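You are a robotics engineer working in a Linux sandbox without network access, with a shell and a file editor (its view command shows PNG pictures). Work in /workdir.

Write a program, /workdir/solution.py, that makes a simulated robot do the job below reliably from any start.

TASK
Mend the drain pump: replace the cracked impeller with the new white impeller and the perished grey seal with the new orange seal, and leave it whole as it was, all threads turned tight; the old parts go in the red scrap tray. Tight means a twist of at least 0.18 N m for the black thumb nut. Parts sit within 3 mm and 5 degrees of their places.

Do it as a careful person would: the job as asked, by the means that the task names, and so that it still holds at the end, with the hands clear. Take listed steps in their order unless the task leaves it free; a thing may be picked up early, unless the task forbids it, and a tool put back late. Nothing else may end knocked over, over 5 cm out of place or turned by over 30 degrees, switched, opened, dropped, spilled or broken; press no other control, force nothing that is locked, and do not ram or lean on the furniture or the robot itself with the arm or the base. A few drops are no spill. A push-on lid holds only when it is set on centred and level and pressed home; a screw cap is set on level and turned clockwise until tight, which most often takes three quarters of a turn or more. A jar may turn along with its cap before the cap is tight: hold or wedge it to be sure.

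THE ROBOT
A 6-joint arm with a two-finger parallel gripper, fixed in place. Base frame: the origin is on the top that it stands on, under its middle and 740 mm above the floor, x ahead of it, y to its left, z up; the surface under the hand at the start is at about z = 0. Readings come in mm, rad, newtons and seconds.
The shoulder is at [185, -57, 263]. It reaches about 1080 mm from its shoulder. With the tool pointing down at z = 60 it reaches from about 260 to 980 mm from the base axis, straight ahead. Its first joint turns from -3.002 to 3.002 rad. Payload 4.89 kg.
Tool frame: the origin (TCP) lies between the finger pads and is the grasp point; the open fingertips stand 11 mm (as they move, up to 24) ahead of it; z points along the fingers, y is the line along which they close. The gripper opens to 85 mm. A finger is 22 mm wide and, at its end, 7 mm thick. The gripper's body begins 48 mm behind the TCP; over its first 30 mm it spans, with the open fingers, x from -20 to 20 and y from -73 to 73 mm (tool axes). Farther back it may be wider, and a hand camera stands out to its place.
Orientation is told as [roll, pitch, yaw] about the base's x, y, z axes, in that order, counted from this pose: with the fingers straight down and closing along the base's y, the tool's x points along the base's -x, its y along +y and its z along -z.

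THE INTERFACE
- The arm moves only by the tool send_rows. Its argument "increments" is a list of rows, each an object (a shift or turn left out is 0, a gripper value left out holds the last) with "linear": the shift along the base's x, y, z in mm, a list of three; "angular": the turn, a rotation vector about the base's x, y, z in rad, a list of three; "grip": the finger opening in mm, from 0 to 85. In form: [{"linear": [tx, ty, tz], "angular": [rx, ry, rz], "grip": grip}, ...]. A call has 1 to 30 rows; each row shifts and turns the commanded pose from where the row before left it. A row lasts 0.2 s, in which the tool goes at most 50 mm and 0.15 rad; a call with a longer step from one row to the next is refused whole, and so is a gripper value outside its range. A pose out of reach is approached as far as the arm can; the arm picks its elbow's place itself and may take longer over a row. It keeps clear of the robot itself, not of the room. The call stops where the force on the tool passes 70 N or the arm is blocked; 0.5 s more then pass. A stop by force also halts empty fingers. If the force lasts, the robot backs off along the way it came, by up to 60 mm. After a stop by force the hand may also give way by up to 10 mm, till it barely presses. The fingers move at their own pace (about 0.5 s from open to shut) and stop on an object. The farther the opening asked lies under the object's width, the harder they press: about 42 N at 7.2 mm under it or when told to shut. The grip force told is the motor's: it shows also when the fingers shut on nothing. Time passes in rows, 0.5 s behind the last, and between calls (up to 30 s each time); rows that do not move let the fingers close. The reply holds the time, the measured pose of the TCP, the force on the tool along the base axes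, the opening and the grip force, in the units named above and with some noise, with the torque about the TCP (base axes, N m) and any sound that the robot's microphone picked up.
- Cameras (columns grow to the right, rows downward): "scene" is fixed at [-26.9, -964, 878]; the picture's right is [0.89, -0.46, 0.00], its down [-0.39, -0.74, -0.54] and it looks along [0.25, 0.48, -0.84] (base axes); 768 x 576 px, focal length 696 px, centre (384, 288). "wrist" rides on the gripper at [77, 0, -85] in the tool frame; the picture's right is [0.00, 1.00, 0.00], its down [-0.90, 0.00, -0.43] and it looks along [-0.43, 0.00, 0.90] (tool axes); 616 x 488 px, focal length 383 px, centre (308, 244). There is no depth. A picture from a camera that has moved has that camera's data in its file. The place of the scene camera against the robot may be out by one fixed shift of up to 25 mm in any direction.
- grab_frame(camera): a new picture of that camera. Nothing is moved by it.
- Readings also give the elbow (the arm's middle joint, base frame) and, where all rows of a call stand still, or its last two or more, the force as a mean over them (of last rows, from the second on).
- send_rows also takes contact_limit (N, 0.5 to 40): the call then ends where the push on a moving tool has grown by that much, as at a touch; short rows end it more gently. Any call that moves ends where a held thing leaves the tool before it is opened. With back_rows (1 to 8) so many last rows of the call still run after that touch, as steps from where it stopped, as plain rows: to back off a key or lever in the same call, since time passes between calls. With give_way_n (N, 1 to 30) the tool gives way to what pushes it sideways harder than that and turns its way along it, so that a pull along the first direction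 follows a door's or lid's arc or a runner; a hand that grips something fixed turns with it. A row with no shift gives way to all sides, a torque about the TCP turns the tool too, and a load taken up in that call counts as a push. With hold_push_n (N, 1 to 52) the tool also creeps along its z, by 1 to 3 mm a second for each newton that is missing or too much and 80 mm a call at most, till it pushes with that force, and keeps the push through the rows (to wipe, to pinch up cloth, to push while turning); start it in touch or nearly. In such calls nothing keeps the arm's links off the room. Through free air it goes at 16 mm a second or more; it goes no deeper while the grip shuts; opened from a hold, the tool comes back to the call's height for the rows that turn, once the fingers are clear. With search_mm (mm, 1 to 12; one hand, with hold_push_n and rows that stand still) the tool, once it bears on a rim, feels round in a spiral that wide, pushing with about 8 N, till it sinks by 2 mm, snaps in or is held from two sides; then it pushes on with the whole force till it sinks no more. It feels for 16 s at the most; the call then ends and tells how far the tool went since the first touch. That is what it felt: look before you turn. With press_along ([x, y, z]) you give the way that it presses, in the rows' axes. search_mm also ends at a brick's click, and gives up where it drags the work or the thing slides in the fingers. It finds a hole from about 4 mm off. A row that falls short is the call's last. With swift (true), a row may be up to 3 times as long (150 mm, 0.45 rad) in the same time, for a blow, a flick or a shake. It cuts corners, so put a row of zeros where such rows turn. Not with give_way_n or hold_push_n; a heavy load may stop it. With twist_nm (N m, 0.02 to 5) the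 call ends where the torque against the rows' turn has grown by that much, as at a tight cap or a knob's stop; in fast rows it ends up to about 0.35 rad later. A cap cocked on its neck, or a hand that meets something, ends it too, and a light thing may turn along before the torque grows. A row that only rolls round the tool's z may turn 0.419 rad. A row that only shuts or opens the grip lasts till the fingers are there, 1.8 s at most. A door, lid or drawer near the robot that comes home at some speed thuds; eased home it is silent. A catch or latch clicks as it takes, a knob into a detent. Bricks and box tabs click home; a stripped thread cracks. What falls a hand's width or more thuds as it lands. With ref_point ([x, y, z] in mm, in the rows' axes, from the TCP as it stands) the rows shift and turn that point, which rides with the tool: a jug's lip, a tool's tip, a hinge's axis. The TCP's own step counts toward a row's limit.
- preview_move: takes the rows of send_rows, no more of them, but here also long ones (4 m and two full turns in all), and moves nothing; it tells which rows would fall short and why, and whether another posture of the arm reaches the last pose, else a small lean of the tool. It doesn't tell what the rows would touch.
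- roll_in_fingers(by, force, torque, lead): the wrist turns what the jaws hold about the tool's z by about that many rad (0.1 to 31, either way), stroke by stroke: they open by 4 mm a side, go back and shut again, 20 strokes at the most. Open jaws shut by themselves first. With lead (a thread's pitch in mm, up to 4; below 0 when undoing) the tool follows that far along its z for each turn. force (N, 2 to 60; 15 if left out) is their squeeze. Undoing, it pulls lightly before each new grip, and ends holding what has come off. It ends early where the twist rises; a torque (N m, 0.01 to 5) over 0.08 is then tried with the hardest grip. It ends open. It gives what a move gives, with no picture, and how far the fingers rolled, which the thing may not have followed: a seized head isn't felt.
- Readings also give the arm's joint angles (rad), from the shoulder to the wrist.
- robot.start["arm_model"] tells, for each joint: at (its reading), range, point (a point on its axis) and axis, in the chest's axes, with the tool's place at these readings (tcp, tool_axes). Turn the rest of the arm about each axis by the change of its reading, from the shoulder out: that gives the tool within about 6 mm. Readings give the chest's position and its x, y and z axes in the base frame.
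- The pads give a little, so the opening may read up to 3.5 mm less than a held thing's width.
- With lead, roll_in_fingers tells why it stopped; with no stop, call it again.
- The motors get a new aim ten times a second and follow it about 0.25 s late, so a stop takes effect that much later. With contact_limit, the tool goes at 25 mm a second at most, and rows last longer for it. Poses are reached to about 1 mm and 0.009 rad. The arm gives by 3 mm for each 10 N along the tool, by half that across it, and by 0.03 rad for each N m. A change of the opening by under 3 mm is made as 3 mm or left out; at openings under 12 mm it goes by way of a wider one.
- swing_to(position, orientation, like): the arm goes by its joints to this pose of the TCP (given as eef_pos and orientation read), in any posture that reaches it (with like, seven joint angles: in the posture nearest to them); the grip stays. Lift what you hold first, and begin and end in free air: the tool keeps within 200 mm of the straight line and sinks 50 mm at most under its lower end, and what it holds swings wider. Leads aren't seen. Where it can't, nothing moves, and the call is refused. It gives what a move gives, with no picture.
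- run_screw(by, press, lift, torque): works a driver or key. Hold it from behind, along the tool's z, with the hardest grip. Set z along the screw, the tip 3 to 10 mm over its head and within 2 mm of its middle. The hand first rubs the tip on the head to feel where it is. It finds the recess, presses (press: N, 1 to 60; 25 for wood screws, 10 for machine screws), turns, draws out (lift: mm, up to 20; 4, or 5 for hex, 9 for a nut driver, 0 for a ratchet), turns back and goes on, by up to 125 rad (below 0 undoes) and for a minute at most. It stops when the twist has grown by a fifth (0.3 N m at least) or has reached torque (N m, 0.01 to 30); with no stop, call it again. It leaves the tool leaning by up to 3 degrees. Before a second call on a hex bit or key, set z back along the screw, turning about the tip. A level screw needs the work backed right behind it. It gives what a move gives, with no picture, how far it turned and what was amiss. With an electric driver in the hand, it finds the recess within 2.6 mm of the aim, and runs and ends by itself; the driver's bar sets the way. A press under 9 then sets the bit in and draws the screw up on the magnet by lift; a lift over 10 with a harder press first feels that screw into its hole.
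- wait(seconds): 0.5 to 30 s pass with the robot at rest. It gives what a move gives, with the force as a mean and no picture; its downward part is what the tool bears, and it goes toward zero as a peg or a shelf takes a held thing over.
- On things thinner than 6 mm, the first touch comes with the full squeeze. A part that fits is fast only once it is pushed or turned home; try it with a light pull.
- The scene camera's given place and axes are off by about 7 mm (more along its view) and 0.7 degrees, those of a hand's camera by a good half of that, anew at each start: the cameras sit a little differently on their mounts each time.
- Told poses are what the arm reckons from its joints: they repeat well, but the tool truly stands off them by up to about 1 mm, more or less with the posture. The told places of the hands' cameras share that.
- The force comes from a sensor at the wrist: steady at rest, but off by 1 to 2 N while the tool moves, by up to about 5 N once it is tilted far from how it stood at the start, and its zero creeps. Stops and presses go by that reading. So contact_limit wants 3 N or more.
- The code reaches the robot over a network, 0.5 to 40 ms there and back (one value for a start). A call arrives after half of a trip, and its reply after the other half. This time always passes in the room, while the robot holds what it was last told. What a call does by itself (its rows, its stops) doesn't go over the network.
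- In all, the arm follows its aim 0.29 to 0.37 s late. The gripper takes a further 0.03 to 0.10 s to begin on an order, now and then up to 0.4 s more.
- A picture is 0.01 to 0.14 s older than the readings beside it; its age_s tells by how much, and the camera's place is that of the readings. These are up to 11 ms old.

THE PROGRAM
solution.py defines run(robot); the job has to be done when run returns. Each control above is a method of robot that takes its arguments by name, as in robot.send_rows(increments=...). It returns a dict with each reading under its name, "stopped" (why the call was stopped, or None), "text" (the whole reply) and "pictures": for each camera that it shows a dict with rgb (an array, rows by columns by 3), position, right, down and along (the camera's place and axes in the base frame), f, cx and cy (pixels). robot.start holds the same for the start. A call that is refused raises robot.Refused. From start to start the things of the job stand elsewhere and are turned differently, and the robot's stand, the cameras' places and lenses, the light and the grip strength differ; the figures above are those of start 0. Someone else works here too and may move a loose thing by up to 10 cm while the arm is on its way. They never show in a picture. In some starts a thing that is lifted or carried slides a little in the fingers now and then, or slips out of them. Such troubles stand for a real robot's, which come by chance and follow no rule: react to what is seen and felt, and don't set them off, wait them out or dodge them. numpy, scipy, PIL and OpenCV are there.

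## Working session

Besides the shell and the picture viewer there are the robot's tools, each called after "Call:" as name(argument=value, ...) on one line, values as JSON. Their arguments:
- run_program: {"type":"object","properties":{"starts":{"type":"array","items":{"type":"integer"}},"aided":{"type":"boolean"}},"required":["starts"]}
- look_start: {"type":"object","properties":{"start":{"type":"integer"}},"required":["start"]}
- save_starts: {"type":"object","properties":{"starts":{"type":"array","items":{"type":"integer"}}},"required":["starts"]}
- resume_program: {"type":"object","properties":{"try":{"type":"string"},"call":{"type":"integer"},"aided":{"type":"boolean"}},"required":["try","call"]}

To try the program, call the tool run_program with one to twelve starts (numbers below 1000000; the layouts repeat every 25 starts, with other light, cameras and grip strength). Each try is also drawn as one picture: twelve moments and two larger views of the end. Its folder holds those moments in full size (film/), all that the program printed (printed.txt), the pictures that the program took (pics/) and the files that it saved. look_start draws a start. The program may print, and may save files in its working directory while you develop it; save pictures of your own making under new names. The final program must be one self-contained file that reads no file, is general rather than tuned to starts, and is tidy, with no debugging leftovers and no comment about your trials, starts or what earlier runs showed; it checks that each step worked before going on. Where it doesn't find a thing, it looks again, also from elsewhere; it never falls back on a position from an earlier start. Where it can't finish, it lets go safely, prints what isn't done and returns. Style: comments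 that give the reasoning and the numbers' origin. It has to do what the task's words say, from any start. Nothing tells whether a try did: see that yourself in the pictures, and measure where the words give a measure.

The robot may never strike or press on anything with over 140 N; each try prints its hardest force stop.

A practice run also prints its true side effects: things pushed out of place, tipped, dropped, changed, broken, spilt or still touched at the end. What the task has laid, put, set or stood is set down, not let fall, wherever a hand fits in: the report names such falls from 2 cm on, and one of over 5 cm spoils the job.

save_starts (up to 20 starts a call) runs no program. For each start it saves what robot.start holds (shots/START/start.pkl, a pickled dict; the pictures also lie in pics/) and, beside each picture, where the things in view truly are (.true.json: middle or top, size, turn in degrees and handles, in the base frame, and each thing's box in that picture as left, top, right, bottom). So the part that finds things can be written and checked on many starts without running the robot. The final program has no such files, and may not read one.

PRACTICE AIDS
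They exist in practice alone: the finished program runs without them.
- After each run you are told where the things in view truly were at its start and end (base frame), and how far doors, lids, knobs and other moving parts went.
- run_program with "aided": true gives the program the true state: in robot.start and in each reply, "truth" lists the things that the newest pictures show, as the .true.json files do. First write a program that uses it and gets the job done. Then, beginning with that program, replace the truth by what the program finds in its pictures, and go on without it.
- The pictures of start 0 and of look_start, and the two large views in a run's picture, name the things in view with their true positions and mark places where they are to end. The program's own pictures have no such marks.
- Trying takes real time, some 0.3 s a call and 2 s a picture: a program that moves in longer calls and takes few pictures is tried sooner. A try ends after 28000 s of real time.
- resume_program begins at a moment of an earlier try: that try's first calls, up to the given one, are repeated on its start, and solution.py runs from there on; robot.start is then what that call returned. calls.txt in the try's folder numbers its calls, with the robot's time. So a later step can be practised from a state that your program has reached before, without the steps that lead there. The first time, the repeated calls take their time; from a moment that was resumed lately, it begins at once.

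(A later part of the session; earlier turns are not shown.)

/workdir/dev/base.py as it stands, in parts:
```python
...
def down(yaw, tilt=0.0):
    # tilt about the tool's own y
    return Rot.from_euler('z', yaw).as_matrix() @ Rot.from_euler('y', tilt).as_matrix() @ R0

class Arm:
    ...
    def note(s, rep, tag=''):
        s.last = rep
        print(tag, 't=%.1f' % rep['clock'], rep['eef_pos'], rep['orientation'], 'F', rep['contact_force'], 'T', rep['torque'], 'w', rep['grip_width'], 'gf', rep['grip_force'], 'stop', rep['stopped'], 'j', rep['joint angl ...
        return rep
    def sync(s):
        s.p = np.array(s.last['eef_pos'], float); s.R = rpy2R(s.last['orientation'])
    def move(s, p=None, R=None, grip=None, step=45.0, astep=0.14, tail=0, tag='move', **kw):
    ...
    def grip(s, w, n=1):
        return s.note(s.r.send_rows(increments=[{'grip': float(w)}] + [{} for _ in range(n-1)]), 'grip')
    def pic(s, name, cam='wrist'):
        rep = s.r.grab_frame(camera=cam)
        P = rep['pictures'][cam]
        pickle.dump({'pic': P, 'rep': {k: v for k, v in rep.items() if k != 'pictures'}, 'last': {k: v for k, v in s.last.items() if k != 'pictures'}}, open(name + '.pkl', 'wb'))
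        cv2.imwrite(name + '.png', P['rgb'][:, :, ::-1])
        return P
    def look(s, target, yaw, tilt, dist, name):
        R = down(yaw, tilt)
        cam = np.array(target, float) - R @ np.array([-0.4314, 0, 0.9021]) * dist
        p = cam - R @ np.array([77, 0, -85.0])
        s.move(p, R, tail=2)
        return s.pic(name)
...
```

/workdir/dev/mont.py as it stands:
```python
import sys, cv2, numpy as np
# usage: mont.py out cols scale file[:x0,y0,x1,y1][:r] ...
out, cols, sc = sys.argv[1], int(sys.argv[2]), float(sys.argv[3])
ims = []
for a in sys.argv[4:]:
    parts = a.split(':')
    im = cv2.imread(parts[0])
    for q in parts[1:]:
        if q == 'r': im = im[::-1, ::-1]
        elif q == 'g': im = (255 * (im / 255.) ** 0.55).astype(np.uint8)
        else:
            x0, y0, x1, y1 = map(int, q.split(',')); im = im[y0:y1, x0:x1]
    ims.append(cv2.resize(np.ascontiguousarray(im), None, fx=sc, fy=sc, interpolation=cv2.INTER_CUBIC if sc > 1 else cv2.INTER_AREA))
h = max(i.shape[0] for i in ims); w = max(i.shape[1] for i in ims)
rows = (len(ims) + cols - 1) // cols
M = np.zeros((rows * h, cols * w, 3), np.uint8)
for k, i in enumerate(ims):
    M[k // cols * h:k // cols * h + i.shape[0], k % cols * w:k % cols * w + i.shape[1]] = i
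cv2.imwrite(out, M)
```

View /workdir/pics/m2.png

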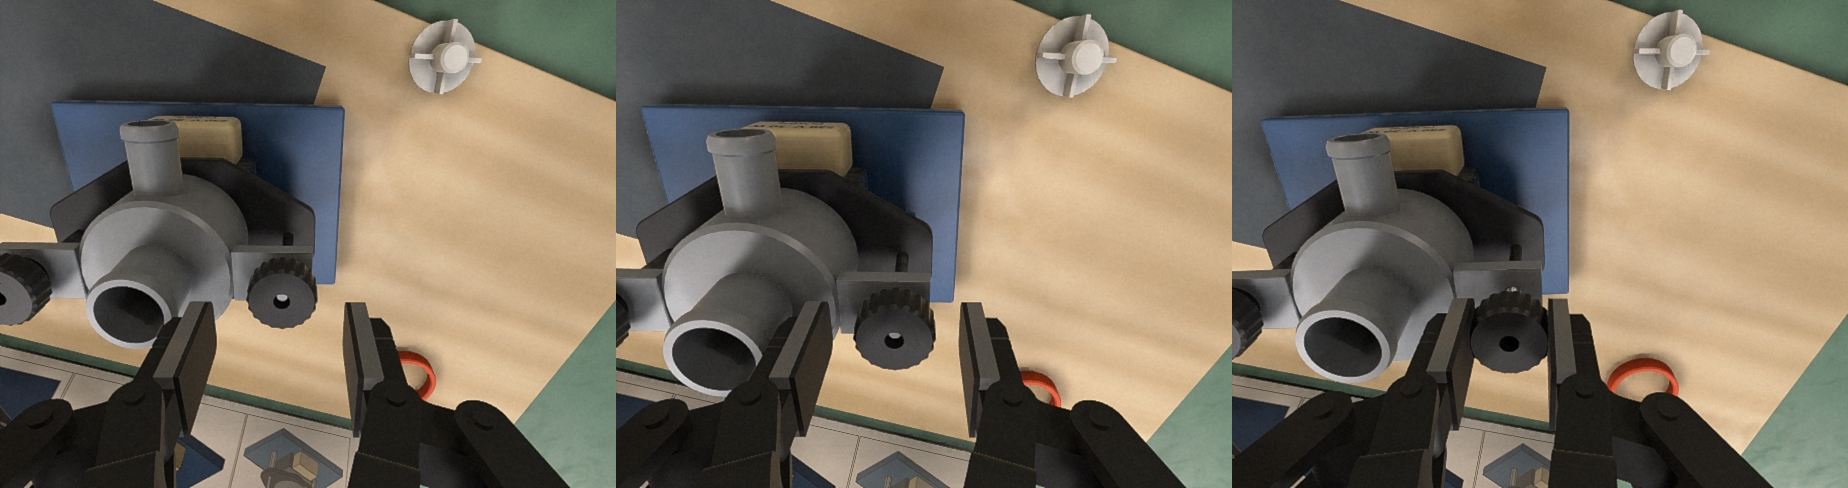

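View /workdir/runs/005_start0/film.png

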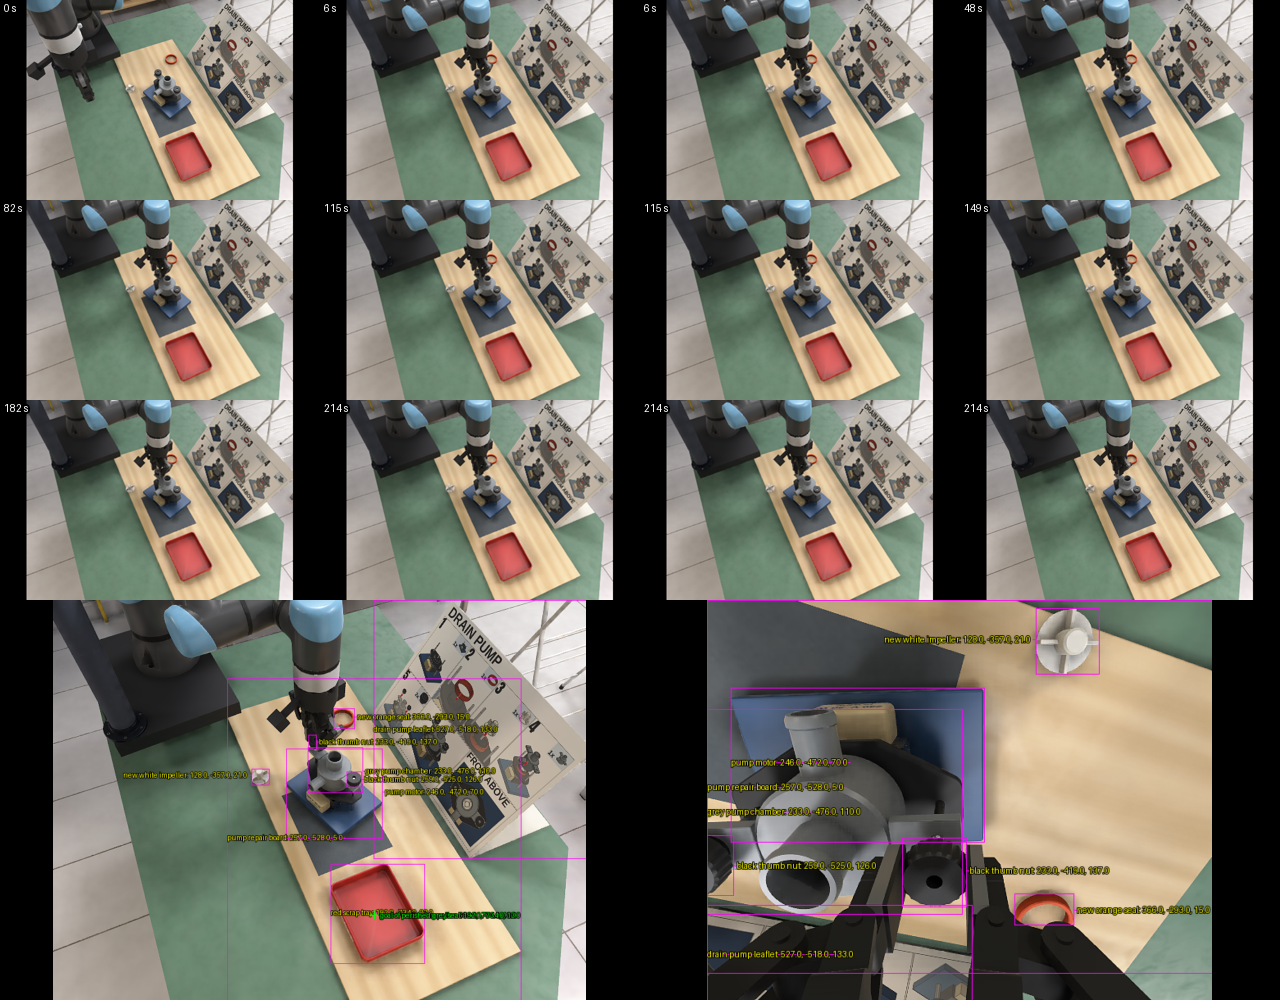

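```bash
cd /workdir; cat > dev/e3.py <<'EOF'
def tr(robot, *names):
    rep = robot.grab_frame(camera='wrist')
    print('TRUTH', [(t['name'], t.get('centre'), t.get('yaw'), t.get('tilt')) for t in rep['truth'] if any(n in t['name'] for n in names)])
def run(robot):
    rep = robot.wait(seconds=0.5)
    robot.start.update({k: v for k, v in rep.items() if k != 'pictures'})
    a = Arm(robot)
    a.move(a.p + [0, 0, 40], step=10, tail=2); a.pic('n3')
    a.move([250, -300, 200], down(0.25))
    a.move([250, -300, 50], tail=2); a.pic('n4')
    a.move([250, -300, 30], contact_limit=3, step=2)
    a.grip(42, 2); a.pic('n5')
    a.move([250, -300, 200])
    tr(robot, 'nut')
    a.move([259, -525, 200])
    a.move([259, -525, 146], tail=2, contact_limit=5)
    for k in range(3):
        rep = a.note(robot.roll_in_fingers(by=-31, force=20, lead=-1.0), 'roll')
        print(rep['fingers rolled'], rep['strokes'])
        tr(robot, 'nut', 'motor')
        if rep['stopped']: break
    a.sync(); a.pic('n6')
    a.move(a.p + [0, 0, 40], step=10, tail=2)
    a.move([250, -240, 200], down(0.25))
    a.move([250, -240, 50], tail=2)
    a.move([250, -240, 30], contact_limit=3, step=2)
    a.grip(42, 2)
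    a.move([250, -240, 220], grip=50)
    a.look([246, -473, 120], 0.25, 0.445, 200, 'c0')
    a.move([246, -472.5, 200], down(0.25), tail=2); a.pic('c1')
    a.move([246, -472.5, 150], tail=2, contact_limit=5); a.pic('c2')
    a.grip(0, 3); a.pic('c3')
    for k in range(8):
        a.move(a.p + [0, 0, 3], tail=2)
    tr(robot, 'chamber', 'motor')
    a.move(a.p + [0, 0, 50], step=5, tail=2); a.pic('c4')
    tr(robot, 'chamber', 'motor', 'crack', 'perish')
EOF
cat dev/base.py dev/e3.py > solution.py
```

```text
(no output)
```

Call:
resume_program(try="runs/005_start0", call=16, aided=true)

```text
start 0: the program ran to its end; ended at 449 s after 46 calls; force stops 0; side effects: wp chamber is still touched; picture: runs/006_start0/film.png
truly, at the start (base frame, mm): pump motor middle [246.0, -473.0, 70.0], turned -76.0 degrees; new orange seal middle [366.0, -293.0, 15.0], turned -47.0 degrees; grey pump chamber middle [233.0, -476.0, 110.0], turned -76.0 degrees; new white impeller middle [128.0, -357.0, 21.0], turned -79.0 degrees; black thumb nut middle [233.0, -420.0, 126.0], turned -76.0 degrees; black thumb nut middle [259.0, -525.0, 126.0], turned -76.0 degrees; tray top [192.0, -734.0, 13.0], turned -94.0 degrees
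truly, at the end (base frame, mm): pump motor middle [246.0, -472.0, 70.0], turned -76.0 degrees; new orange seal middle [366.0, -293.0, 15.0], turned -47.0 degrees; grey pump chamber middle [233.0, -476.0, 184.0], turned -76.0 degrees; new white impeller middle [128.0, -357.0, 21.0], turned -79.0 degrees; black thumb nut middle [250.0, -300.0, 18.0], turned -67.0 degrees; black thumb nut middle [250.0, -241.0, 18.0], turned -79.0 degrees; cracked impeller middle [246.0, -472.0, 100.0], turned -76.0 degrees; perished grey seal middle [246.0, -472.0, 81.0], turned -76.0 degrees; tray top [192.0, -734.0, 13.0], turned -94.0 degrees; pump repair board middle [257.0, -528.0, 5.0], turned -94.0 degrees; drain pump leaflet middle [527.0, -518.0, 133.0], turned -94.0 degrees; red scrap tray middle [192.0, -734.0, 23.0], turned -94.0 degrees
1] w 49.6 gf 0.0 stop None j [-1.194, 0.272, 0.0, 1.948, 2.157, 2.011, -1.435]
move t=431.2 [246.8, -473.0, 201.3] [-0.002, -0.002, 0.255] F [0.3, 0.2, 0.2] T [-0.02, 0.02, 0.0] w 49.6 gf 0.1 stop None j [-1.463, 0.185, 0.0, 2.037, 2.224, 1.569, -1.716]
move t=434.3 [246.0, -472.8, 151.1] [-0.002, 0.0, 0.255] F [-0.2, 0.2, 0.3] T [-0.03, -0.05, 0.01] w 49.6 gf 0.0 stop None j [-1.463, 0.274, 0.0, 2.091, 2.365, 1.571, -1.717]
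grip t=435.9 [246.0, -472.7, 151.3] [-0.002, 0.0, 0.255] F [0.1, 0.1, 0.1] T [-0.01, -0.03, 0.01] w 30.7 gf 40.9 stop None j [-1.463, 0.272, 0.0, 2.091, 2.363, 1.571, -1.717]
move t=437.2 [246.0, -472.7, 153.5] [0.0, 0.0, 0.255] F [-0.3, -0.5, -0.7] T [0.07, -0.05, 0.01] w 30.7 gf 41.5 stop None j [-1.463, 0.269, 0.0, 2.089, 2.358, 1.571, -1.717]
move t=438.5 [245.8, -472.7, 157.2] [-0.002, 0.0, 0.255] F [0.3, -0.2, -1.0] T [0.02, 0.04, 0.0] w 30.7 gf 41.8 stop None j [-1.463, 0.262, 0.0, 2.086, 2.347, 1.571, -1.717]
move t=439.8 [246.0, -472.6, 160.0] [-0.002, 0.0, 0.255] F [0.0, -0.2, -1.4] T [0.03, 0.0, 0.0] w 30.7 gf 41.5 stop None j [-1.463, 0.257, 0.0, 2.082, 2.339, 1.571, -1.717]
move t=441.0 [246.0, -472.7, 162.9] [0.0, 0.0, 0.255] F [0.0, -0.5, -1.4] T [0.06, -0.02, 0.0] w 30.7 gf 41.1 stop None j [-1.463, 0.251, 0.0, 2.079, 2.332, 1.571, -1.717]
move t=442.3 [246.1, -472.7, 165.5] [0.0, 0.0, 0.255] F [0.0, -0.2, -1.2] T [0.04, 0.0, -0.01] w 30.7 gf 41.7 stop None j [-1.463, 0.246, 0.0, 2.077, 2.323, 1.571, -1.717]
move t=443.6 [246.0, -472.7, 169.3] [-0.002, 0.0, 0.255] F [0.2, -0.1, -1.1] T [0.01, 0.01, 0.0] w 30.7 gf 42.2 stop None j [-1.463, 0.239, 0.0, 2.073, 2.313, 1.571, -1.717]
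move t=444.9 [246.2, -472.4, 171.7] [0.0, 0.0, 0.255] F [0.2, -0.1, -0.8] T [0.01, 0.01, 0.0] w 30.7 gf 41.8 stop None j [-1.463, 0.234, 0.0, 2.07, 2.306, 1.571, -1.717]
move t=446.2 [246.2, -472.4, 174.7] [0.0, 0.0, 0.255] F [-0.1, -0.3, -0.8] T [0.04, -0.03, 0.01] w 30.7 gf 41.5 stop None j [-1.463, 0.229, 0.0, 2.068, 2.297, 1.571, -1.717]
TRUTH [('pump motor', [246.0, -472.0, 70.0], -76.0, 0), ('grey pump chamber', [233.0, -476.0, 134.0], -76.0, 0)]
move t=449.3 [245.8, -472.7, 225.1] [0.0, 0.0, 0.255] F [0.2, 0.0, -0.9] T [-0.01, -0.01, -0.02] w 30.7 gf 41.8 stop None j [-1.463, 0.148, 0.0, 2.007, 2.157, 1.571, -1.717]
TRUTH [('pump motor', [246.0, -472.0, 70.0], -76.0, 0), ('grey pump chamber', [233.0, -476.0, 184.0], -76.0, 0), ('cracked impeller', [246.0, -472.0, 100.0], -76.0, 0), ('perished grey seal', [246.0, -472.0, 81.0], -76.0, 0)]
```

```bash
cd /workdir; R=$(ls -d runs/* | tail -1); cut -c1-175 $R/printed.txt;  python3 dev/mont.py pics/m2.png 3 1.0 $R/n3.png $R/n5.png $R/c0.png $R/c1.png $R/c3.png $R/c4.png
```

```text
move t=216.4 [232.8, -419.5, 196.5] [0.019, 0.003, 0.202] F [0.0, -0.5, -1.1] T [0.04, 0.01, 0.01] w 26.6 gf 41.9 stop None j [-1.477, 0.079, 0.0, 2.171, 2.231, 1.576, -1.679]
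move t=217.8 [250.2, -300.3, 200.0] [-0.004, 0.003, 0.255] F [0.0, -0.5, -0.3] T [0.08, -0.02, 0.0] w 26.6 gf 41.7 stop None j [-1.391, -0.195, 0.0, 2.419, 2.227, 1.574, -1.64
move t=219.7 [250.4, -299.9, 50.3] [-0.004, 0.003, 0.253] F [0.0, -0.3, -0.1] T [0.04, -0.02, 0.01] w 26.6 gf 41.8 stop None j [-1.389, 0.295, 0.0, 2.576, 2.875, 1.574, -1.644
move t=221.9 [250.2, -299.6, 37.6] [-0.002, 0.003, 0.253] F [-0.1, 0.7, 0.2] T [-0.09, -0.01, 0.02] w 26.6 gf 42.1 stop stopped in row 9: the force on the tool changed by as m
grip t=223.2 [250.2, -299.8, 37.5] [-0.004, 0.003, 0.253] F [0.1, 0.0, 0.2] T [0.02, 0.01, 0.01] w 42.5 gf 0.0 stop None j [-1.391, 0.349, 0.0, 2.58, 2.93, 1.574, -1.644]
move t=224.7 [250.8, -300.3, 200.1] [-0.005, 0.003, 0.253] F [0.1, -0.2, -0.6] T [0.02, 0.01, -0.01] w 42.5 gf 0.0 stop None j [-1.389, -0.195, 0.0, 2.419, 2.229, 1.574, -1.64
TRUTH [('black thumb nut', [250.0, -300.0, 18.0], -67.0, 0), ('black thumb nut', [259.0, -525.0, 126.0], -76.0, 0)]
move t=226.7 [259.3, -525.8, 199.9] [0.0, 0.003, 0.253] F [-0.2, 0.5, -0.5] T [-0.09, -0.02, -0.02] w 42.5 gf 0.1 stop None j [-1.447, 0.302, 0.0, 1.885, 2.189, 1.574, -1.702]
move t=229.9 [259.2, -525.7, 146.1] [-0.003, 0.004, 0.253] F [0.0, -0.2, 0.4] T [0.02, -0.02, 0.0] w 42.5 gf 0.0 stop None j [-1.449, 0.386, 0.0, 1.941, 2.33, 1.574, -1.702]
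roll t=292.7 [258.4, -524.3, 148.1] [-0.012, -0.002, 1.119] F [-0.1, 0.3, -0.6] T [-0.02, -0.04, 0.0] w 40.7 gf 0.1 stop None j [-1.456, 0.377, 0.0, 1.948, 2.33, 1.56, -2.574]
-13.439 5
TRUTH [('pump motor', [246.0, -472.0, 70.0], -76.0, 0), ('black thumb nut', [250.0, -300.0, 18.0], -67.0, 0), ('black thumb nut', [259.0, -525.0, 128.0], -27.0, 0)]
roll t=355.7 [259.0, -523.7, 149.6] [0.007, -0.009, 1.126] F [-0.4, -0.3, -0.1] T [0.03, -0.06, 0.0] w 40.7 gf 0.0 stop None j [-1.449, 0.38, 0.0, 1.932, 2.302, 1.573, -2.574]
-12.566 5
TRUTH [('pump motor', [246.0, -472.0, 70.0], -76.0, 0), ('black thumb nut', [250.0, -300.0, 18.0], -67.0, 0), ('black thumb nut', [259.0, -525.0, 130.0], -27.0, 0)]
roll t=415.8 [258.7, -524.1, 156.3] [-0.003, -0.005, 1.115] F [-0.3, -0.1, -0.7] T [0.02, -0.05, 0.01] w 26.6 gf 41.8 stop it has come off its thread and is still held j [-1.4
-12.566 5
TRUTH [('pump motor', [246.0, -472.0, 70.0], -76.0, 0), ('black thumb nut', [250.0, -300.0, 18.0], -67.0, 0), ('black thumb nut', [259.0, -525.0, 137.0], -29.0, 1)]
move t=417.7 [258.8, -524.2, 196.8] [-0.003, -0.005, 1.115] F [0.0, -0.1, -1.0] T [0.01, -0.02, 0.0] w 26.6 gf 41.7 stop None j [-1.452, 0.304, 0.0, 1.894, 2.194, 1.564, -2.56
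move t=419.9 [250.3, -239.8, 199.8] [-0.002, 0.002, 0.251] F [0.3, -0.8, -0.2] T [0.1, 0.01, 0.0] w 26.6 gf 41.8 stop None j [-1.351, -0.36, 0.0, 2.524, 2.164, 1.573, -1.602]
move t=421.8 [250.3, -240.2, 49.8] [-0.004, 0.002, 0.249] F [-0.1, -0.3, 0.2] T [0.05, -0.02, 0.01] w 26.6 gf 41.7 stop None j [-1.353, 0.236, 0.0, 2.712, 2.951, 1.573, -1.602
move t=424.0 [250.0, -240.0, 37.1] [-0.004, 0.002, 0.249] F [0.1, 0.3, -0.4] T [-0.04, -0.01, 0.0] w 26.6 gf 41.9 stop stopped in row 9: the force on the tool changed by as mu
grip t=425.3 [250.0, -240.0, 37.2] [-0.004, 0.002, 0.249] F [0.0, 0.3, -0.1] T [-0.05, -0.02, 0.01] w 41.4 gf 0.1 stop None j [-1.353, 0.307, 0.0, 2.716, 3.026, 1.573, -1.602]
move t=427.0 [250.3, -240.1, 220.9] [-0.005, 0.002, 0.25] F [0.1, 0.0, -0.8] T [0.0, -0.01, -0.01] w 49.6 gf 0.1 stop None j [-1.353, -0.407, 0.0, 2.487, 2.086, 1.573, -1.602]
move t=429.3 [277.9, -465.3, 211.1] [0.003, 0.443, 0.255] F [0.1, 0.1, -0.6] T [-0.02, 0.02, 0.01] w 49.6 gf 0.0 stop None j [-1.194, 0.272, 0.0, 1.948, 2.157, 2.011, -1.435]
move t=431.2 [246.8, -473.0, 201.3] [-0.002, -0.002, 0.255] F [0.3, 0.2, 0.2] T [-0.02, 0.02, 0.0] w 49.6 gf 0.1 stop None j [-1.463, 0.185, 0.0, 2.037, 2.224, 1.569, -1.716]
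move t=434.3 [246.0, -472.8, 151.1] [-0.002, 0.0, 0.255] F [-0.2, 0.2, 0.3] T [-0.03, -0.05, 0.01] w 49.6 gf 0.0 stop None j [-1.463, 0.274, 0.0, 2.091, 2.365, 1.571, -1.717]
grip t=435.9 [246.0, -472.7, 151.3] [-0.002, 0.0, 0.255] F [0.1, 0.1, 0.1] T [-0.01, -0.03, 0.01] w 30.7 gf 40.9 stop None j [-1.463, 0.272, 0.0, 2.091, 2.363, 1.571, -1.717]
move t=437.2 [246.0, -472.7, 153.5] [0.0, 0.0, 0.255] F [-0.3, -0.5, -0.7] T [0.07, -0.05, 0.01] w 30.7 gf 41.5 stop None j [-1.463, 0.269, 0.0, 2.089, 2.358, 1.571, -1.717]
move t=438.5 [245.8, -472.7, 157.2] [-0.002, 0.0, 0.255] F [0.3, -0.2, -1.0] T [0.02, 0.04, 0.0] w 30.7 gf 41.8 stop None j [-1.463, 0.262, 0.0, 2.086, 2.347, 1.571, -1.717]
move t=439.8 [246.0, -472.6, 160.0] [-0.002, 0.0, 0.255] F [0.0, -0.2, -1.4] T [0.03, 0.0, 0.0] w 30.7 gf 41.5 stop None j [-1.463, 0.257, 0.0, 2.082, 2.339, 1.571, -1.717]
move t=441.0 [246.0, -472.7, 162.9] [0.0, 0.0, 0.255] F [0.0, -0.5, -1.4] T [0.06, -0.02, 0.0] w 30.7 gf 41.1 stop None j [-1.463, 0.251, 0.0, 2.079, 2.332, 1.571, -1.717]
move t=442.3 [246.1, -472.7, 165.5] [0.0, 0.0, 0.255] F [0.0, -0.2, -1.2] T [0.04, 0.0, -0.01] w 30.7 gf 41.7 stop None j [-1.463, 0.246, 0.0, 2.077, 2.323, 1.571, -1.717]
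move t=443.6 [246.0, -472.7, 169.3] [-0.002, 0.0, 0.255] F [0.2, -0.1, -1.1] T [0.01, 0.01, 0.0] w 30.7 gf 42.2 stop None j [-1.463, 0.239, 0.0, 2.073, 2.313, 1.571, -1.717]
move t=444.9 [246.2, -472.4, 171.7] [0.0, 0.0, 0.255] F [0.2, -0.1, -0.8] T [0.01, 0.01, 0.0] w 30.7 gf 41.8 stop None j [-1.463, 0.234, 0.0, 2.07, 2.306, 1.571, -1.717]
move t=446.2 [246.2, -472.4, 174.7] [0.0, 0.0, 0.255] F [-0.1, -0.3, -0.8] T [0.04, -0.03, 0.01] w 30.7 gf 41.5 stop None j [-1.463, 0.229, 0.0, 2.068, 2.297, 1.571, -1.717]
TRUTH [('pump motor', [246.0, -472.0, 70.0], -76.0, 0), ('grey pump chamber', [233.0, -476.0, 134.0], -76.0, 0)]
move t=449.3 [245.8, -472.7, 225.1] [0.0, 0.0, 0.255] F [0.2, 0.0, -0.9] T [-0.01, -0.01, -0.02] w 30.7 gf 41.8 stop None j [-1.463, 0.148, 0.0, 2.007, 2.157, 1.571, -1.717]
TRUTH [('pump motor', [246.0, -472.0, 70.0], -76.0, 0), ('grey pump chamber', [233.0, -476.0, 184.0], -76.0, 0), ('cracked impeller', [246.0, -472.0, 100.0], -76.0, 0), ('peri
```

View /workdir/pics/m2.png

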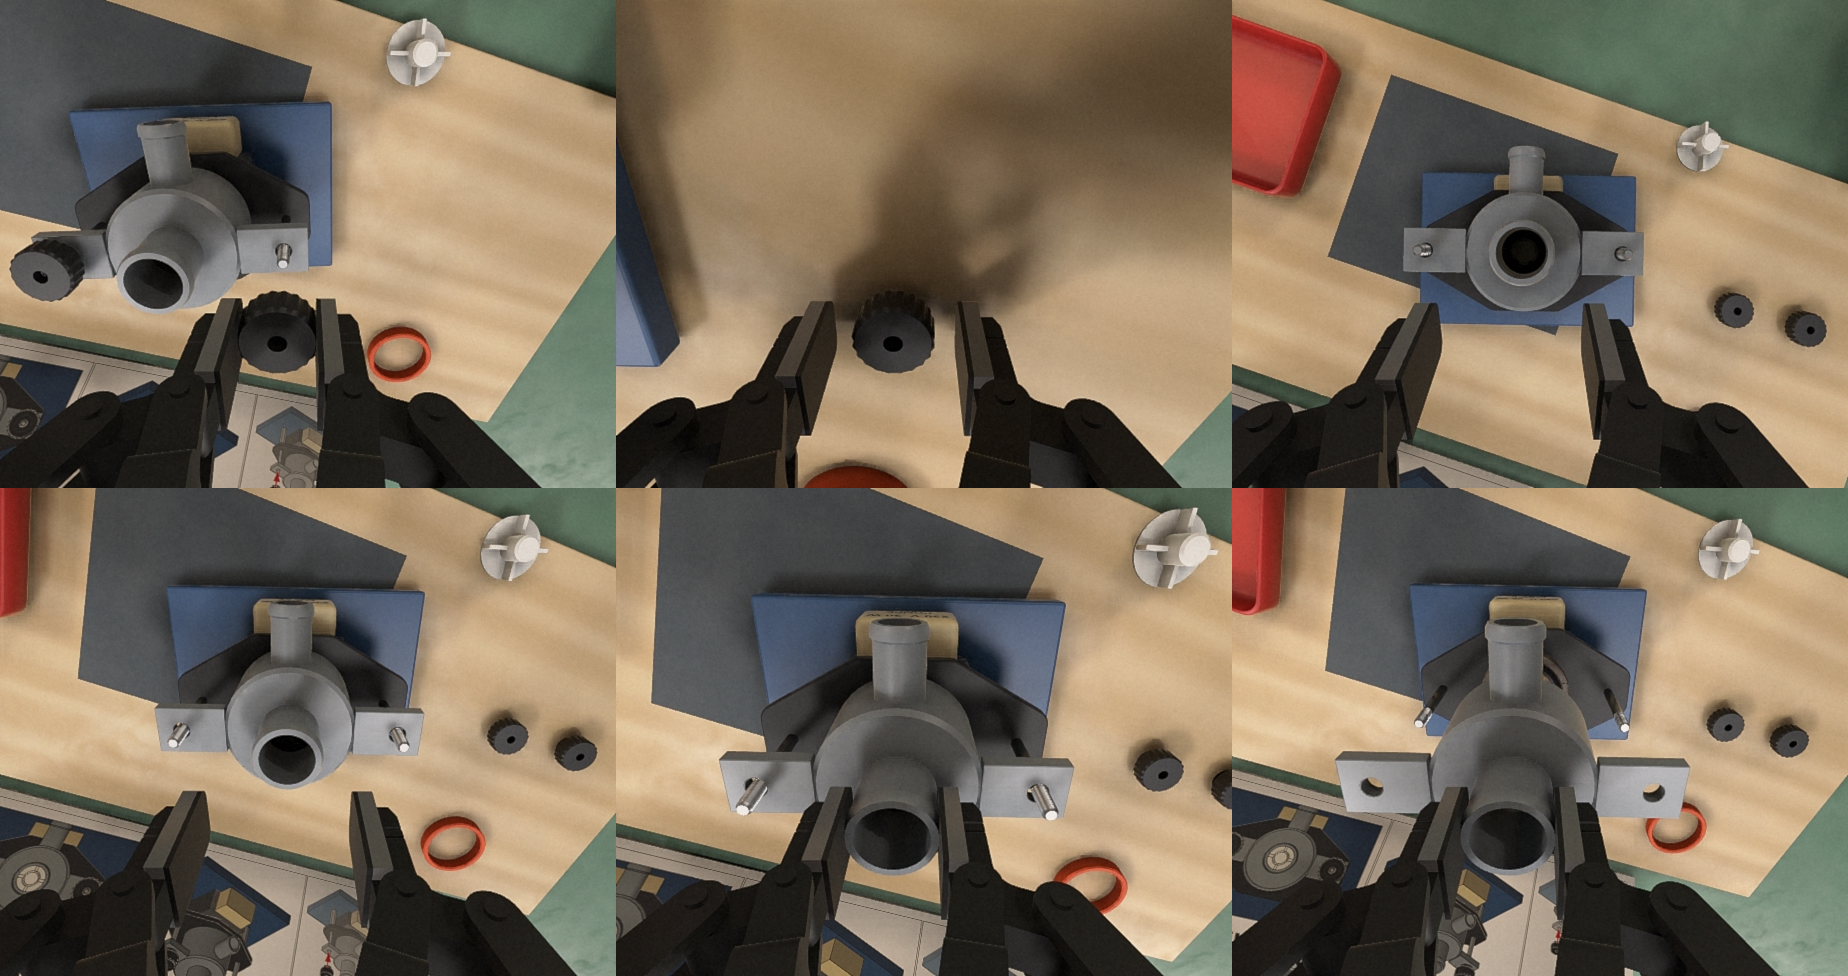

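```bash
cd /workdir; ls runs dev; R=runs/006_start0; ls -la --time-style=full-iso $R | head -30; tail -32 $R/calls.txt; ls -la --time-style=full-iso runs/005_start0 runs/004_start0 | head -50
```

```text
dev:
base.py
e1.py
e2.py
e3.py
mont.py

runs:
002_start1
004_start0
005_start0
006_start0
total 12996
drwxr-xr-x 4 agent agent    4096 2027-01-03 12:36:31.486514234 +0000 .
drwxr-xr-x 6 agent agent    4096 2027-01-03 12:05:28.270597909 +0000 ..
-rw-r--r-- 1 agent agent  906245 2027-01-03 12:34:34.386882899 +0000 c0.pkl
-rw-r--r-- 1 agent agent  409461 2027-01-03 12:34:34.410519492 +0000 c0.png
-rw-r--r-- 1 agent agent  906503 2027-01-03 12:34:37.987208567 +0000 c1.pkl
-rw-r--r-- 1 agent agent  431933 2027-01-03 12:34:37.998519330 +0000 c1.png
-rw-r--r-- 1 agent agent  906374 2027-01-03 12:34:42.503903406 +0000 c2.pkl
-rw-r--r-- 1 agent agent  423913 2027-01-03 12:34:42.518519127 +0000 c2.png
-rw-r--r-- 1 agent agent  906113 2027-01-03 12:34:49.510222114 +0000 c3.pkl
-rw-r--r-- 1 agent agent  422901 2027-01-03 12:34:49.522518813 +0000 c3.png
-rw-r--r-- 1 agent agent  906506 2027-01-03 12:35:35.159712318 +0000 c4.pkl
-rw-r--r-- 1 agent agent  433705 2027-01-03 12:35:35.174516763 +0000 c4.png
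-rw-r--r-- 1 agent agent    1350 1970-01-01 00:00:00.000000000 +0000 calls.txt
drwxr-xr-x 2 agent agent    4096 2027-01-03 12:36:31.474514234 +0000 film
-rw-r--r-- 1 agent agent 1339215 1970-01-01 00:00:00.000000000 +0000 film.png
-rw-r--r-- 1 agent agent  906113 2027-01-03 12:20:09.176075321 +0000 n3.pkl
-rw-r--r-- 1 agent agent  418885 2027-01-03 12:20:09.218558346 +0000 n3.png
-rw-r--r-- 1 agent agent  906117 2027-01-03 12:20:19.631326641 +0000 n4.pkl
-rw-r--r-- 1 agent agent  382179 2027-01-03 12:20:19.646557878 +0000 n4.png
-rw-r--r-- 1 agent agent  906110 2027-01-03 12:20:31.699880271 +0000 n5.pkl
-rw-r--r-- 1 agent agent  380301 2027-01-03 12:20:31.714557336 +0000 n5.png
-rw-r--r-- 1 agent agent  906090 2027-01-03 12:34:00.090521033 +0000 n6.pkl
-rw-r--r-- 1 agent agent  425999 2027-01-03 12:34:00.106521032 +0000 n6.png
drwxr-xr-x 2 agent agent    4096 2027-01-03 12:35:35.640743892 +0000 pics
-rw-r--r-- 1 agent agent    6562 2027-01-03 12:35:35.654516741 +0000 printed.txt
-rw-r--r-- 1 agent agent    4151 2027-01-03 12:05:28.280108681 +0000 solution.py
31 292.7 s grab_frame
32 355.7 s roll_in_fingers
33 355.8 s grab_frame
34 415.8 s roll_in_fingers
35 415.8 s grab_frame
36 415.8 s grab_frame
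37 417.7 s send_rows
38 419.9 s send_rows
39 421.8 s send_rows
40 424.0 s send_rows
41 425.3 s send_rows
42 427.0 s send_rows
43 429.3 s send_rows
44 429.3 s grab_frame
45 431.2 s send_rows
46 431.2 s grab_frame
47 434.3 s send_rows
48 434.3 s grab_frame
49 435.9 s send_rows
50 435.9 s grab_frame
51 437.2 s send_rows
52 438.5 s send_rows
53 439.8 s send_rows
54 441.0 s send_rows
55 442.3 s send_rows
56 443.6 s send_rows
57 444.9 s send_rows
58 446.2 s send_rows
59 446.2 s grab_frame
60 449.3 s send_rows
61 449.3 s grab_frame
62 449.3 s grab_frame
runs/004_start0:
total 12916
drwxr-xr-x 4 agent agent    4096 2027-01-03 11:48:21.058644040 +0000 .
drwxr-xr-x 6 agent agent    4096 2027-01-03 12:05:28.270597909 +0000 ..
-rw-r--r-- 1 agent agent     492 1970-01-01 00:00:00.000000000 +0000 calls.txt
drwxr-xr-x 2 agent agent    4096 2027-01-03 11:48:21.050644040 +0000 film
-rw-r--r-- 1 agent agent 1232231 1970-01-01 00:00:00.000000000 +0000 film.png
-rw-r--r-- 1 agent agent  906113 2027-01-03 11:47:51.870092490 +0000 imp1.pkl
-rw-r--r-- 1 agent agent  371411 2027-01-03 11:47:51.886645350 +0000 imp1.png
-rw-r--r-- 1 agent agent  906109 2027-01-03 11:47:54.490645233 +0000 imp2.pkl
-rw-r--r-- 1 agent agent  379433 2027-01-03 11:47:54.510645232 +0000 imp2.png
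-rw-r--r-- 1 agent agent  906111 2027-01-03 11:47:57.279015345 +0000 imp3.pkl
-rw-r--r-- 1 agent agent  375403 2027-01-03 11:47:57.294645107 +0000 imp3.png
-rw-r--r-- 1 agent agent  905990 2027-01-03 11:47:25.026119620 +0000 leaf1.pkl
-rw-r--r-- 1 agent agent  472349 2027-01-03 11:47:25.066646554 +0000 leaf1.png
-rw-r--r-- 1 agent agent  906114 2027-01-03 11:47:29.195264241 +0000 leaf2.pkl
-rw-r--r-- 1 agent agent  473183 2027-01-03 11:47:29.210646368 +0000 leaf2.png
-rw-r--r-- 1 agent agent  906504 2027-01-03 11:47:40.845536716 +0000 obl1.pkl
-rw-r--r-- 1 agent agent  432524 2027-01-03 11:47:40.858645845 +0000 obl1.png
-rw-r--r-- 1 agent agent  906374 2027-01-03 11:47:44.964489003 +0000 obl2.pkl
-rw-r--r-- 1 agent agent  458756 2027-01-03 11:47:44.982645660 +0000 obl2.png
drwxr-xr-x 2 agent agent    4096 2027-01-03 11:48:07.989122922 +0000 pics
-rw-r--r-- 1 agent agent    4558 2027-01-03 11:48:11.224758587 +0000 printed.txt
-rw-r--r-- 1 agent agent  905858 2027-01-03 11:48:08.023568226 +0000 seal1.pkl
-rw-r--r-- 1 agent agent  386496 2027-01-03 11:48:08.050644624 +0000 seal1.png
-rw-r--r-- 1 agent agent    3518 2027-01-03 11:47:14.841058567 +0000 solution.py
-rw-r--r-- 1 agent agent  906243 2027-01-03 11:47:36.923768186 +0000 top1.pkl
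-rw-r--r-- 1 agent agent  406967 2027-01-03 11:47:36.942646021 +0000 top1.png

runs/005_start0:
total 5020
drwxr-xr-x 4 agent agent    4096 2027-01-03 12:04:04.310601679 +0000 .
drwxr-xr-x 6 agent agent    4096 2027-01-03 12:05:28.270597909 +0000 ..
-rw-r--r-- 1 agent agent     400 1970-01-01 00:00:00.000000000 +0000 calls.txt
drwxr-xr-x 2 agent agent    4096 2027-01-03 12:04:04.298601680 +0000 film
-rw-r--r-- 1 agent agent 1129687 1970-01-01 00:00:00.000000000 +0000 film.png
-rw-r--r-- 1 agent agent  906112 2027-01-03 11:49:56.182999824 +0000 n0.pkl
-rw-r--r-- 1 agent agent  417279 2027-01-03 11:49:56.214639766 +0000 n0.png
-rw-r--r-- 1 agent agent  906107 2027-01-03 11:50:00.130639590 +0000 n1.pkl
-rw-r--r-- 1 agent agent  414256 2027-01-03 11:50:00.170639589 +0000 n1.png
-rw-r--r-- 1 agent agent  906087 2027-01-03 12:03:07.994293799 +0000 n2.pkl
-rw-r--r-- 1 agent agent  413511 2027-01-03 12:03:08.006604208 +0000 n2.png
drwxr-xr-x 2 agent agent    4096 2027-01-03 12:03:07.970604209 +0000 pics
-rw-r--r-- 1 agent agent    6628 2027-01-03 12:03:07.422604234 +0000 printed.txt
-rw-r--r-- 1 agent agent    3168 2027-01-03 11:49:47.154836753 +0000 solution.py
```

```bash
cd /workdir; cat > dev/base.py <<'EOF'
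import math, pickle, json, time
import numpy as np, cv2
from scipy.spatial.transform import Rotation as Rot

R0 = np.diag([-1.0, 1.0, -1.0])
T0 = time.time()
def rpy2R(o):
    return Rot.from_euler('xyz', o).as_matrix() @ R0
def down(yaw, tilt=0.0):
    return Rot.from_euler('z', yaw).as_matrix() @ Rot.from_euler('y', tilt).as_matrix() @ R0

class Arm:
    def __init__(s, robot):
        s.r = robot; s.last = robot.start; s.n = 0
        if 'eef_pos' not in s.last: s.last = robot.wait(seconds=0.5)
        s.sync()
    def note(s, rep, tag=''):
        s.last = rep
        print('%s t=%.1f w%.0f' % (tag, rep['clock'], time.time() - T0), rep['eef_pos'], rep['orientation'], 'F', rep.get('mean force', rep['contact_force']), 'T', rep['torque'], 'g', rep['grip_width'], rep['grip_force'], 'j7', rep['joint angles'][6], (rep['stopped'] or '')[:110],
              {k: v for k, v in rep.items() if k not in ('stopped', 'text', 'clock', 'eef_pos', 'orientation', 'contact_force', 'mean force', 'torque', 'grip_width', 'grip_force', 'joint angles', 'elbow', 'chest position', 'chest axes', 'truth', 'pictures', "joints allow a turn about the tool's z of")} or '')
        return rep
    def sync(s):
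        s.p = np.array(s.last['eef_pos'], float); s.R = rpy2R(s.last['orientation'])
    def rows(s, rows, tag='rows', **kw):
        rep = s.note(s.r.send_rows(increments=rows, **kw), tag)
        if rep['stopped'] or 'hold_push_n' in kw: s.sync()
        else:
            for r in rows:
                s.p = s.p + r.get('linear', [0, 0, 0]); s.R = Rot.from_rotvec(r.get('angular', [0, 0, 0])).as_matrix() @ s.R
        return rep
    def move(s, p=None, R=None, grip=None, step=45.0, astep=0.14, tail=0, tag='move', **kw):
        p = s.p if p is None else np.array(p, float)
        R = s.R if R is None else R
        d = p - s.p; w = Rot.from_matrix(R @ s.R.T).as_rotvec()
        n = max(1, int(math.ceil(max(np.linalg.norm(d) / step, np.linalg.norm(w) / astep))))
        rows = [{'linear': list(map(float, d / n)), 'angular': list(map(float, w / n))} for _ in range(n)]
        if grip is not None: rows[0]['grip'] = float(grip)
        rows += [{} for _ in range(tail)]
        while rows:
            rep = s.rows(rows[:30], tag, **kw); rows = rows[30:]
            if rep['stopped']: return rep
        return rep
    def spin_rows(s, ang, dz=0.0, rate=0.415):
        n = int(math.ceil(abs(ang) / rate))
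        return [{'angular': [0.0, 0.0, float(ang / n)], 'linear': [0.0, 0.0, float(dz / n)]} for _ in range(n)]
    def to_j7(s, j):
        return s.rows(s.spin_rows(s.last['joint angles'][6] - j), 'spin')
    def to_yaw(s, yaw):
        j = s.last['joint angles']
        t = (j[0] - yaw + math.pi) % (2 * math.pi) - math.pi
        s.to_j7(t)
        s.move(R=down(yaw))
    def grip(s, w, n=1):
        return s.rows([{'grip': float(w)}] + [{} for _ in range(n-1)], 'grip')
    def pic(s, name, cam='wrist'):
        rep = s.r.grab_frame(camera=cam)
        P = rep['pictures'][cam]
        pickle.dump({'pic': P, 'rep': {k: v for k, v in rep.items() if k != 'pictures'}, 'last': {k: v for k, v in s.last.items() if k != 'pictures'}}, open(name + '.pkl', 'wb'))
        cv2.imwrite(name + '.png', P['rgb'][:, :, ::-1])
        return P
    def look(s, target, yaw, tilt, dist, name):
        R = down(yaw, tilt)
        cam = np.array(target, float) - R @ np.array([-0.4314, 0, 0.9021]) * dist
        p = cam - R @ np.array([77, 0, -85.0])
        s.move(p, R, tail=1)
        return s.pic(name)
    def tr(s, *names):
        print('   TRUTH', [(t['name'][-12:], t.get('centre'), t.get('yaw'), t.get('tilt')) for t in s.last['truth'] if any(n in t['name'] for n in names)])
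def truth(rep, name):
    return [t for t in rep['truth'] if t['name'] == name]
EOF
cat > dev/e4.py <<'EOF'
def undo(a, xy):
    a.move([*xy, 190], down(0.25), grip=36)
    a.to_j7(2.85)
    a.move([*xy, 146.5], step=12, tail=1)
    for k in range(9):
        a.grip(24, 3)
        if k == 0:
            for _ in range(3): a.rows(a.spin_rows(0.06, 0, 0.03), 'loosen')
            a.rows(a.spin_rows(5.52, 0.88) + [{}, {}], 'turn')
        else:
            a.rows(a.spin_rows(5.7, 0.907) + [{}, {}], 'turn')
        a.tr('nut', 'motor')
        if k >= 5:
            f0 = a.last['mean force'][2]
            a.rows([{'linear': [0, 0, 1.5]}, {}, {}, {}], 'pull')
            a.tr('nut', 'motor')
            if a.last['mean force'][2] - f0 > -1.5: break
            a.rows([{'linear': [0, 0, -1.5]}], 'unpull')
        a.rows([{'grip': 34}] + a.spin_rows(-5.7), 'back')
    a.move(a.p + [0, 0, 40], step=8)
    a.to_yaw(0.25)
def park(a, xy, z):
    a.move([*xy, a.p[2]], down(0.25))
    a.move([*xy, z + 8])
    a.move([*xy, z - 6], contact_limit=3, step=1.5)
    a.grip(a.last['grip_width'] + 12)
    a.move([*xy, 200])
def run(robot):
    a = Arm(robot)
    a.move([233, -420, 250], down(0.25)); a.pic('s0')
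    undo(a, (233, -420.2)); a.pic('n0')
    park(a, (250, -300), 38)
    undo(a, (259, -525))
    park(a, (250, -240), 38)
    a.move([246, -472.6, 200], grip=45)
    a.move([246, -472.6, 153], step=12)
    a.grip(0)
    a.move(a.p + [0, 0, 80], step=10)
    park(a, (330, -660), 87)
    a.look([330, -660, 50], 0.25, 0, 200, 'ch0')
    a.move([246, -473, 220], grip=85)
    a.look([246, -473, 90], 0.25, 0.445, 190, 'i0')
    a.look([246, -473, 90], 0.25, 0, 170, 'i1')
    a.look([246, -473, 90], 0.25, -0.45, 180, 'i2')
    a.move([246, -473, 190], down(0.25), grip=24)
    a.to_yaw(0.25 - math.pi / 2); a.pic('i3')
    a.move([246, -472.6, 140], tail=1); a.pic('i4')
    a.move([246, -472.6, 120], contact_limit=3, step=1.5)
    a.move(a.p + [0, 0, 1.5]); a.pic('i5')
    a.grip(0, 3)
    for k in range(10):
        a.move(a.p + [0, 0, 2], tail=3); a.tr('crack', 'motor')
    a.move(a.p + [0, 0, 40], step=10, tail=1); a.pic('i6'); a.tr('crack', 'motor')
EOF
cat dev/base.py dev/e4.py > solution.py
```

```text
(no output)
```

Call:
run_program(starts=[0], aided=true)

```text
start 0: the program ran to its end; ended at 232 s after 117 calls; force stops 0; side effects: wp impeller old is still touched; picture: runs/007_start0/film.png
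truly, at the start (base frame, mm): pump motor middle [246.0, -473.0, 70.0], turned -76.0 degrees; new orange seal middle [366.0, -293.0, 15.0], turned -47.0 degrees; grey pump chamber middle [233.0, -476.0, 110.0], turned -76.0 degrees; new white impeller middle [128.0, -357.0, 21.0], turned -79.0 degrees; black thumb nut middle [233.0, -420.0, 126.0], turned -76.0 degrees; black thumb nut middle [259.0, -525.0, 126.0], turned -76.0 degrees; tray top [192.0, -734.0, 13.0], turned -94.0 degrees
truly, at the end (base frame, mm): pump motor middle [246.0, -473.0, 70.0], turned -76.0 degrees; new orange seal middle [366.0, -293.0, 15.0], turned -47.0 degrees; grey pump chamber middle [317.0, -664.0, 44.0], turned -77.0 degrees; new white impeller middle [128.0, -357.0, 21.0], turned -79.0 degrees; black thumb nut middle [251.0, -300.0, 18.0], turned -19.0 degrees; black thumb nut middle [250.0, -241.0, 18.0], turned -17.0 degrees; cracked impeller middle [246.0, -472.0, 161.0], turned -77.0 degrees; perished grey seal middle [246.0, -473.0, 81.0], turned -76.0 degrees; tray top [192.0, -734.0, 13.0], turned -94.0 degrees; pump repair board middle [257.0, -528.0, 5.0], turned -94.0 degrees; drain pump leaflet middle [527.0, -518.0, 133.0], turned -94.0 degrees; red scrap tray middle [192.0, -734.0, 23.0], turned -94.0 degrees
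), ('ked impeller', [246.0, -473.0, 100.0], -76.0, 0)]
move t=218.0 w737 [246.0, -472.4, 126.0] [0.0, -0.004, -1.319] F [-1.61, -6.7, -10.91] T [-0.14, 0.03, 0.02] g 14.8 41.5 j7 -0.143  
   TRUTH [('pump motor', [246.0, -473.0, 70.0], -76.0, 0), ('ked impeller', [246.0, -473.0, 100.0], -76.0, 0)]
move t=219.5 w745 [246.1, -471.9, 131.6] [-0.002, -0.004, -1.319] F [-1.24, -2.51, -1.43] T [-0.04, 0.05, 0.0] g 14.8 42.2 j7 -0.143  {'heard': 'pop'}
   TRUTH [('pump motor', [246.0, -473.0, 70.0], -76.0, 0), ('ked impeller', [246.0, -472.0, 106.0], -76.0, 1)]
move t=220.9 w754 [246.1, -471.9, 133.9] [0.0, -0.002, -1.319] F [-0.22, -0.73, -1.04] T [0.05, 0.04, 0.0] g 14.8 42.2 j7 -0.143  
   TRUTH [('pump motor', [246.0, -473.0, 70.0], -76.0, 0), ('ked impeller', [246.0, -472.0, 108.0], -76.0, 0)]
move t=222.4 w758 [246.1, -472.0, 136.1] [0.0, -0.002, -1.319] F [0.05, 0.03, -0.82] T [0.0, -0.02, -0.03] g 14.8 42.2 j7 -0.143  
   TRUTH [('pump motor', [246.0, -473.0, 70.0], -76.0, 0), ('ked impeller', [246.0, -472.0, 110.0], -76.0, 0)]
move t=223.9 w761 [246.1, -472.0, 138.1] [0.0, -0.002, -1.319] F [0.22, -0.27, -0.41] T [0.07, 0.04, -0.02] g 14.8 41.8 j7 -0.143  
   TRUTH [('pump motor', [246.0, -473.0, 70.0], -76.0, 0), ('ked impeller', [246.0, -472.0, 112.0], -77.0, 0)]
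move t=225.4 w766 [246.2, -472.0, 140.0] [0.0, -0.002, -1.319] F [0.18, -0.14, -0.67] T [0.04, 0.03, -0.01] g 14.8 41.7 j7 -0.143  
   TRUTH [('pump motor', [246.0, -473.0, 70.0], -76.0, 0), ('ked impeller', [246.0, -472.0, 114.0], -76.0, 0)]
move t=226.9 w769 [246.1, -472.1, 141.9] [0.0, -0.002, -1.319] F [0.36, -0.13, -0.68] T [0.01, 0.07, -0.02] g 14.8 41.8 j7 -0.143  
   TRUTH [('pump motor', [246.0, -473.0, 70.0], -76.0, 0), ('ked impeller', [246.0, -472.0, 116.0], -77.0, 0)]
move t=228.4 w772 [246.2, -472.0, 144.3] [0.0, -0.002, -1.319] F [0.28, -0.09, -0.56] T [-0.02, 0.05, -0.02] g 14.8 41.6 j7 -0.143  
   TRUTH [('pump motor', [246.0, -473.0, 70.0], -76.0, 0), ('ked impeller', [246.0, -472.0, 119.0], -77.0, 0)]
move t=229.8 w777 [246.2, -471.9, 146.3] [0.0, -0.002, -1.319] F [0.4, -0.52, -0.45] T [0.08, 0.05, -0.02] g 14.8 42.0 j7 -0.143  
   TRUTH [('pump motor', [246.0, -473.0, 70.0], -76.0, 0), ('ked impeller', [246.0, -472.0, 121.0], -77.0, 0)]
move t=231.5 w783 [246.1, -471.9, 186.4] [0.0, -0.002, -1.319] F [0.3, -0.2, -0.5] T [0.03, 0.03, -0.01] g 14.8 41.4 j7 -0.143  
   TRUTH [('pump motor', [246.0, -473.0, 70.0], -76.0, 0), ('ked impeller', [246.0, -472.0, 161.0], -77.0, 0)]
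```

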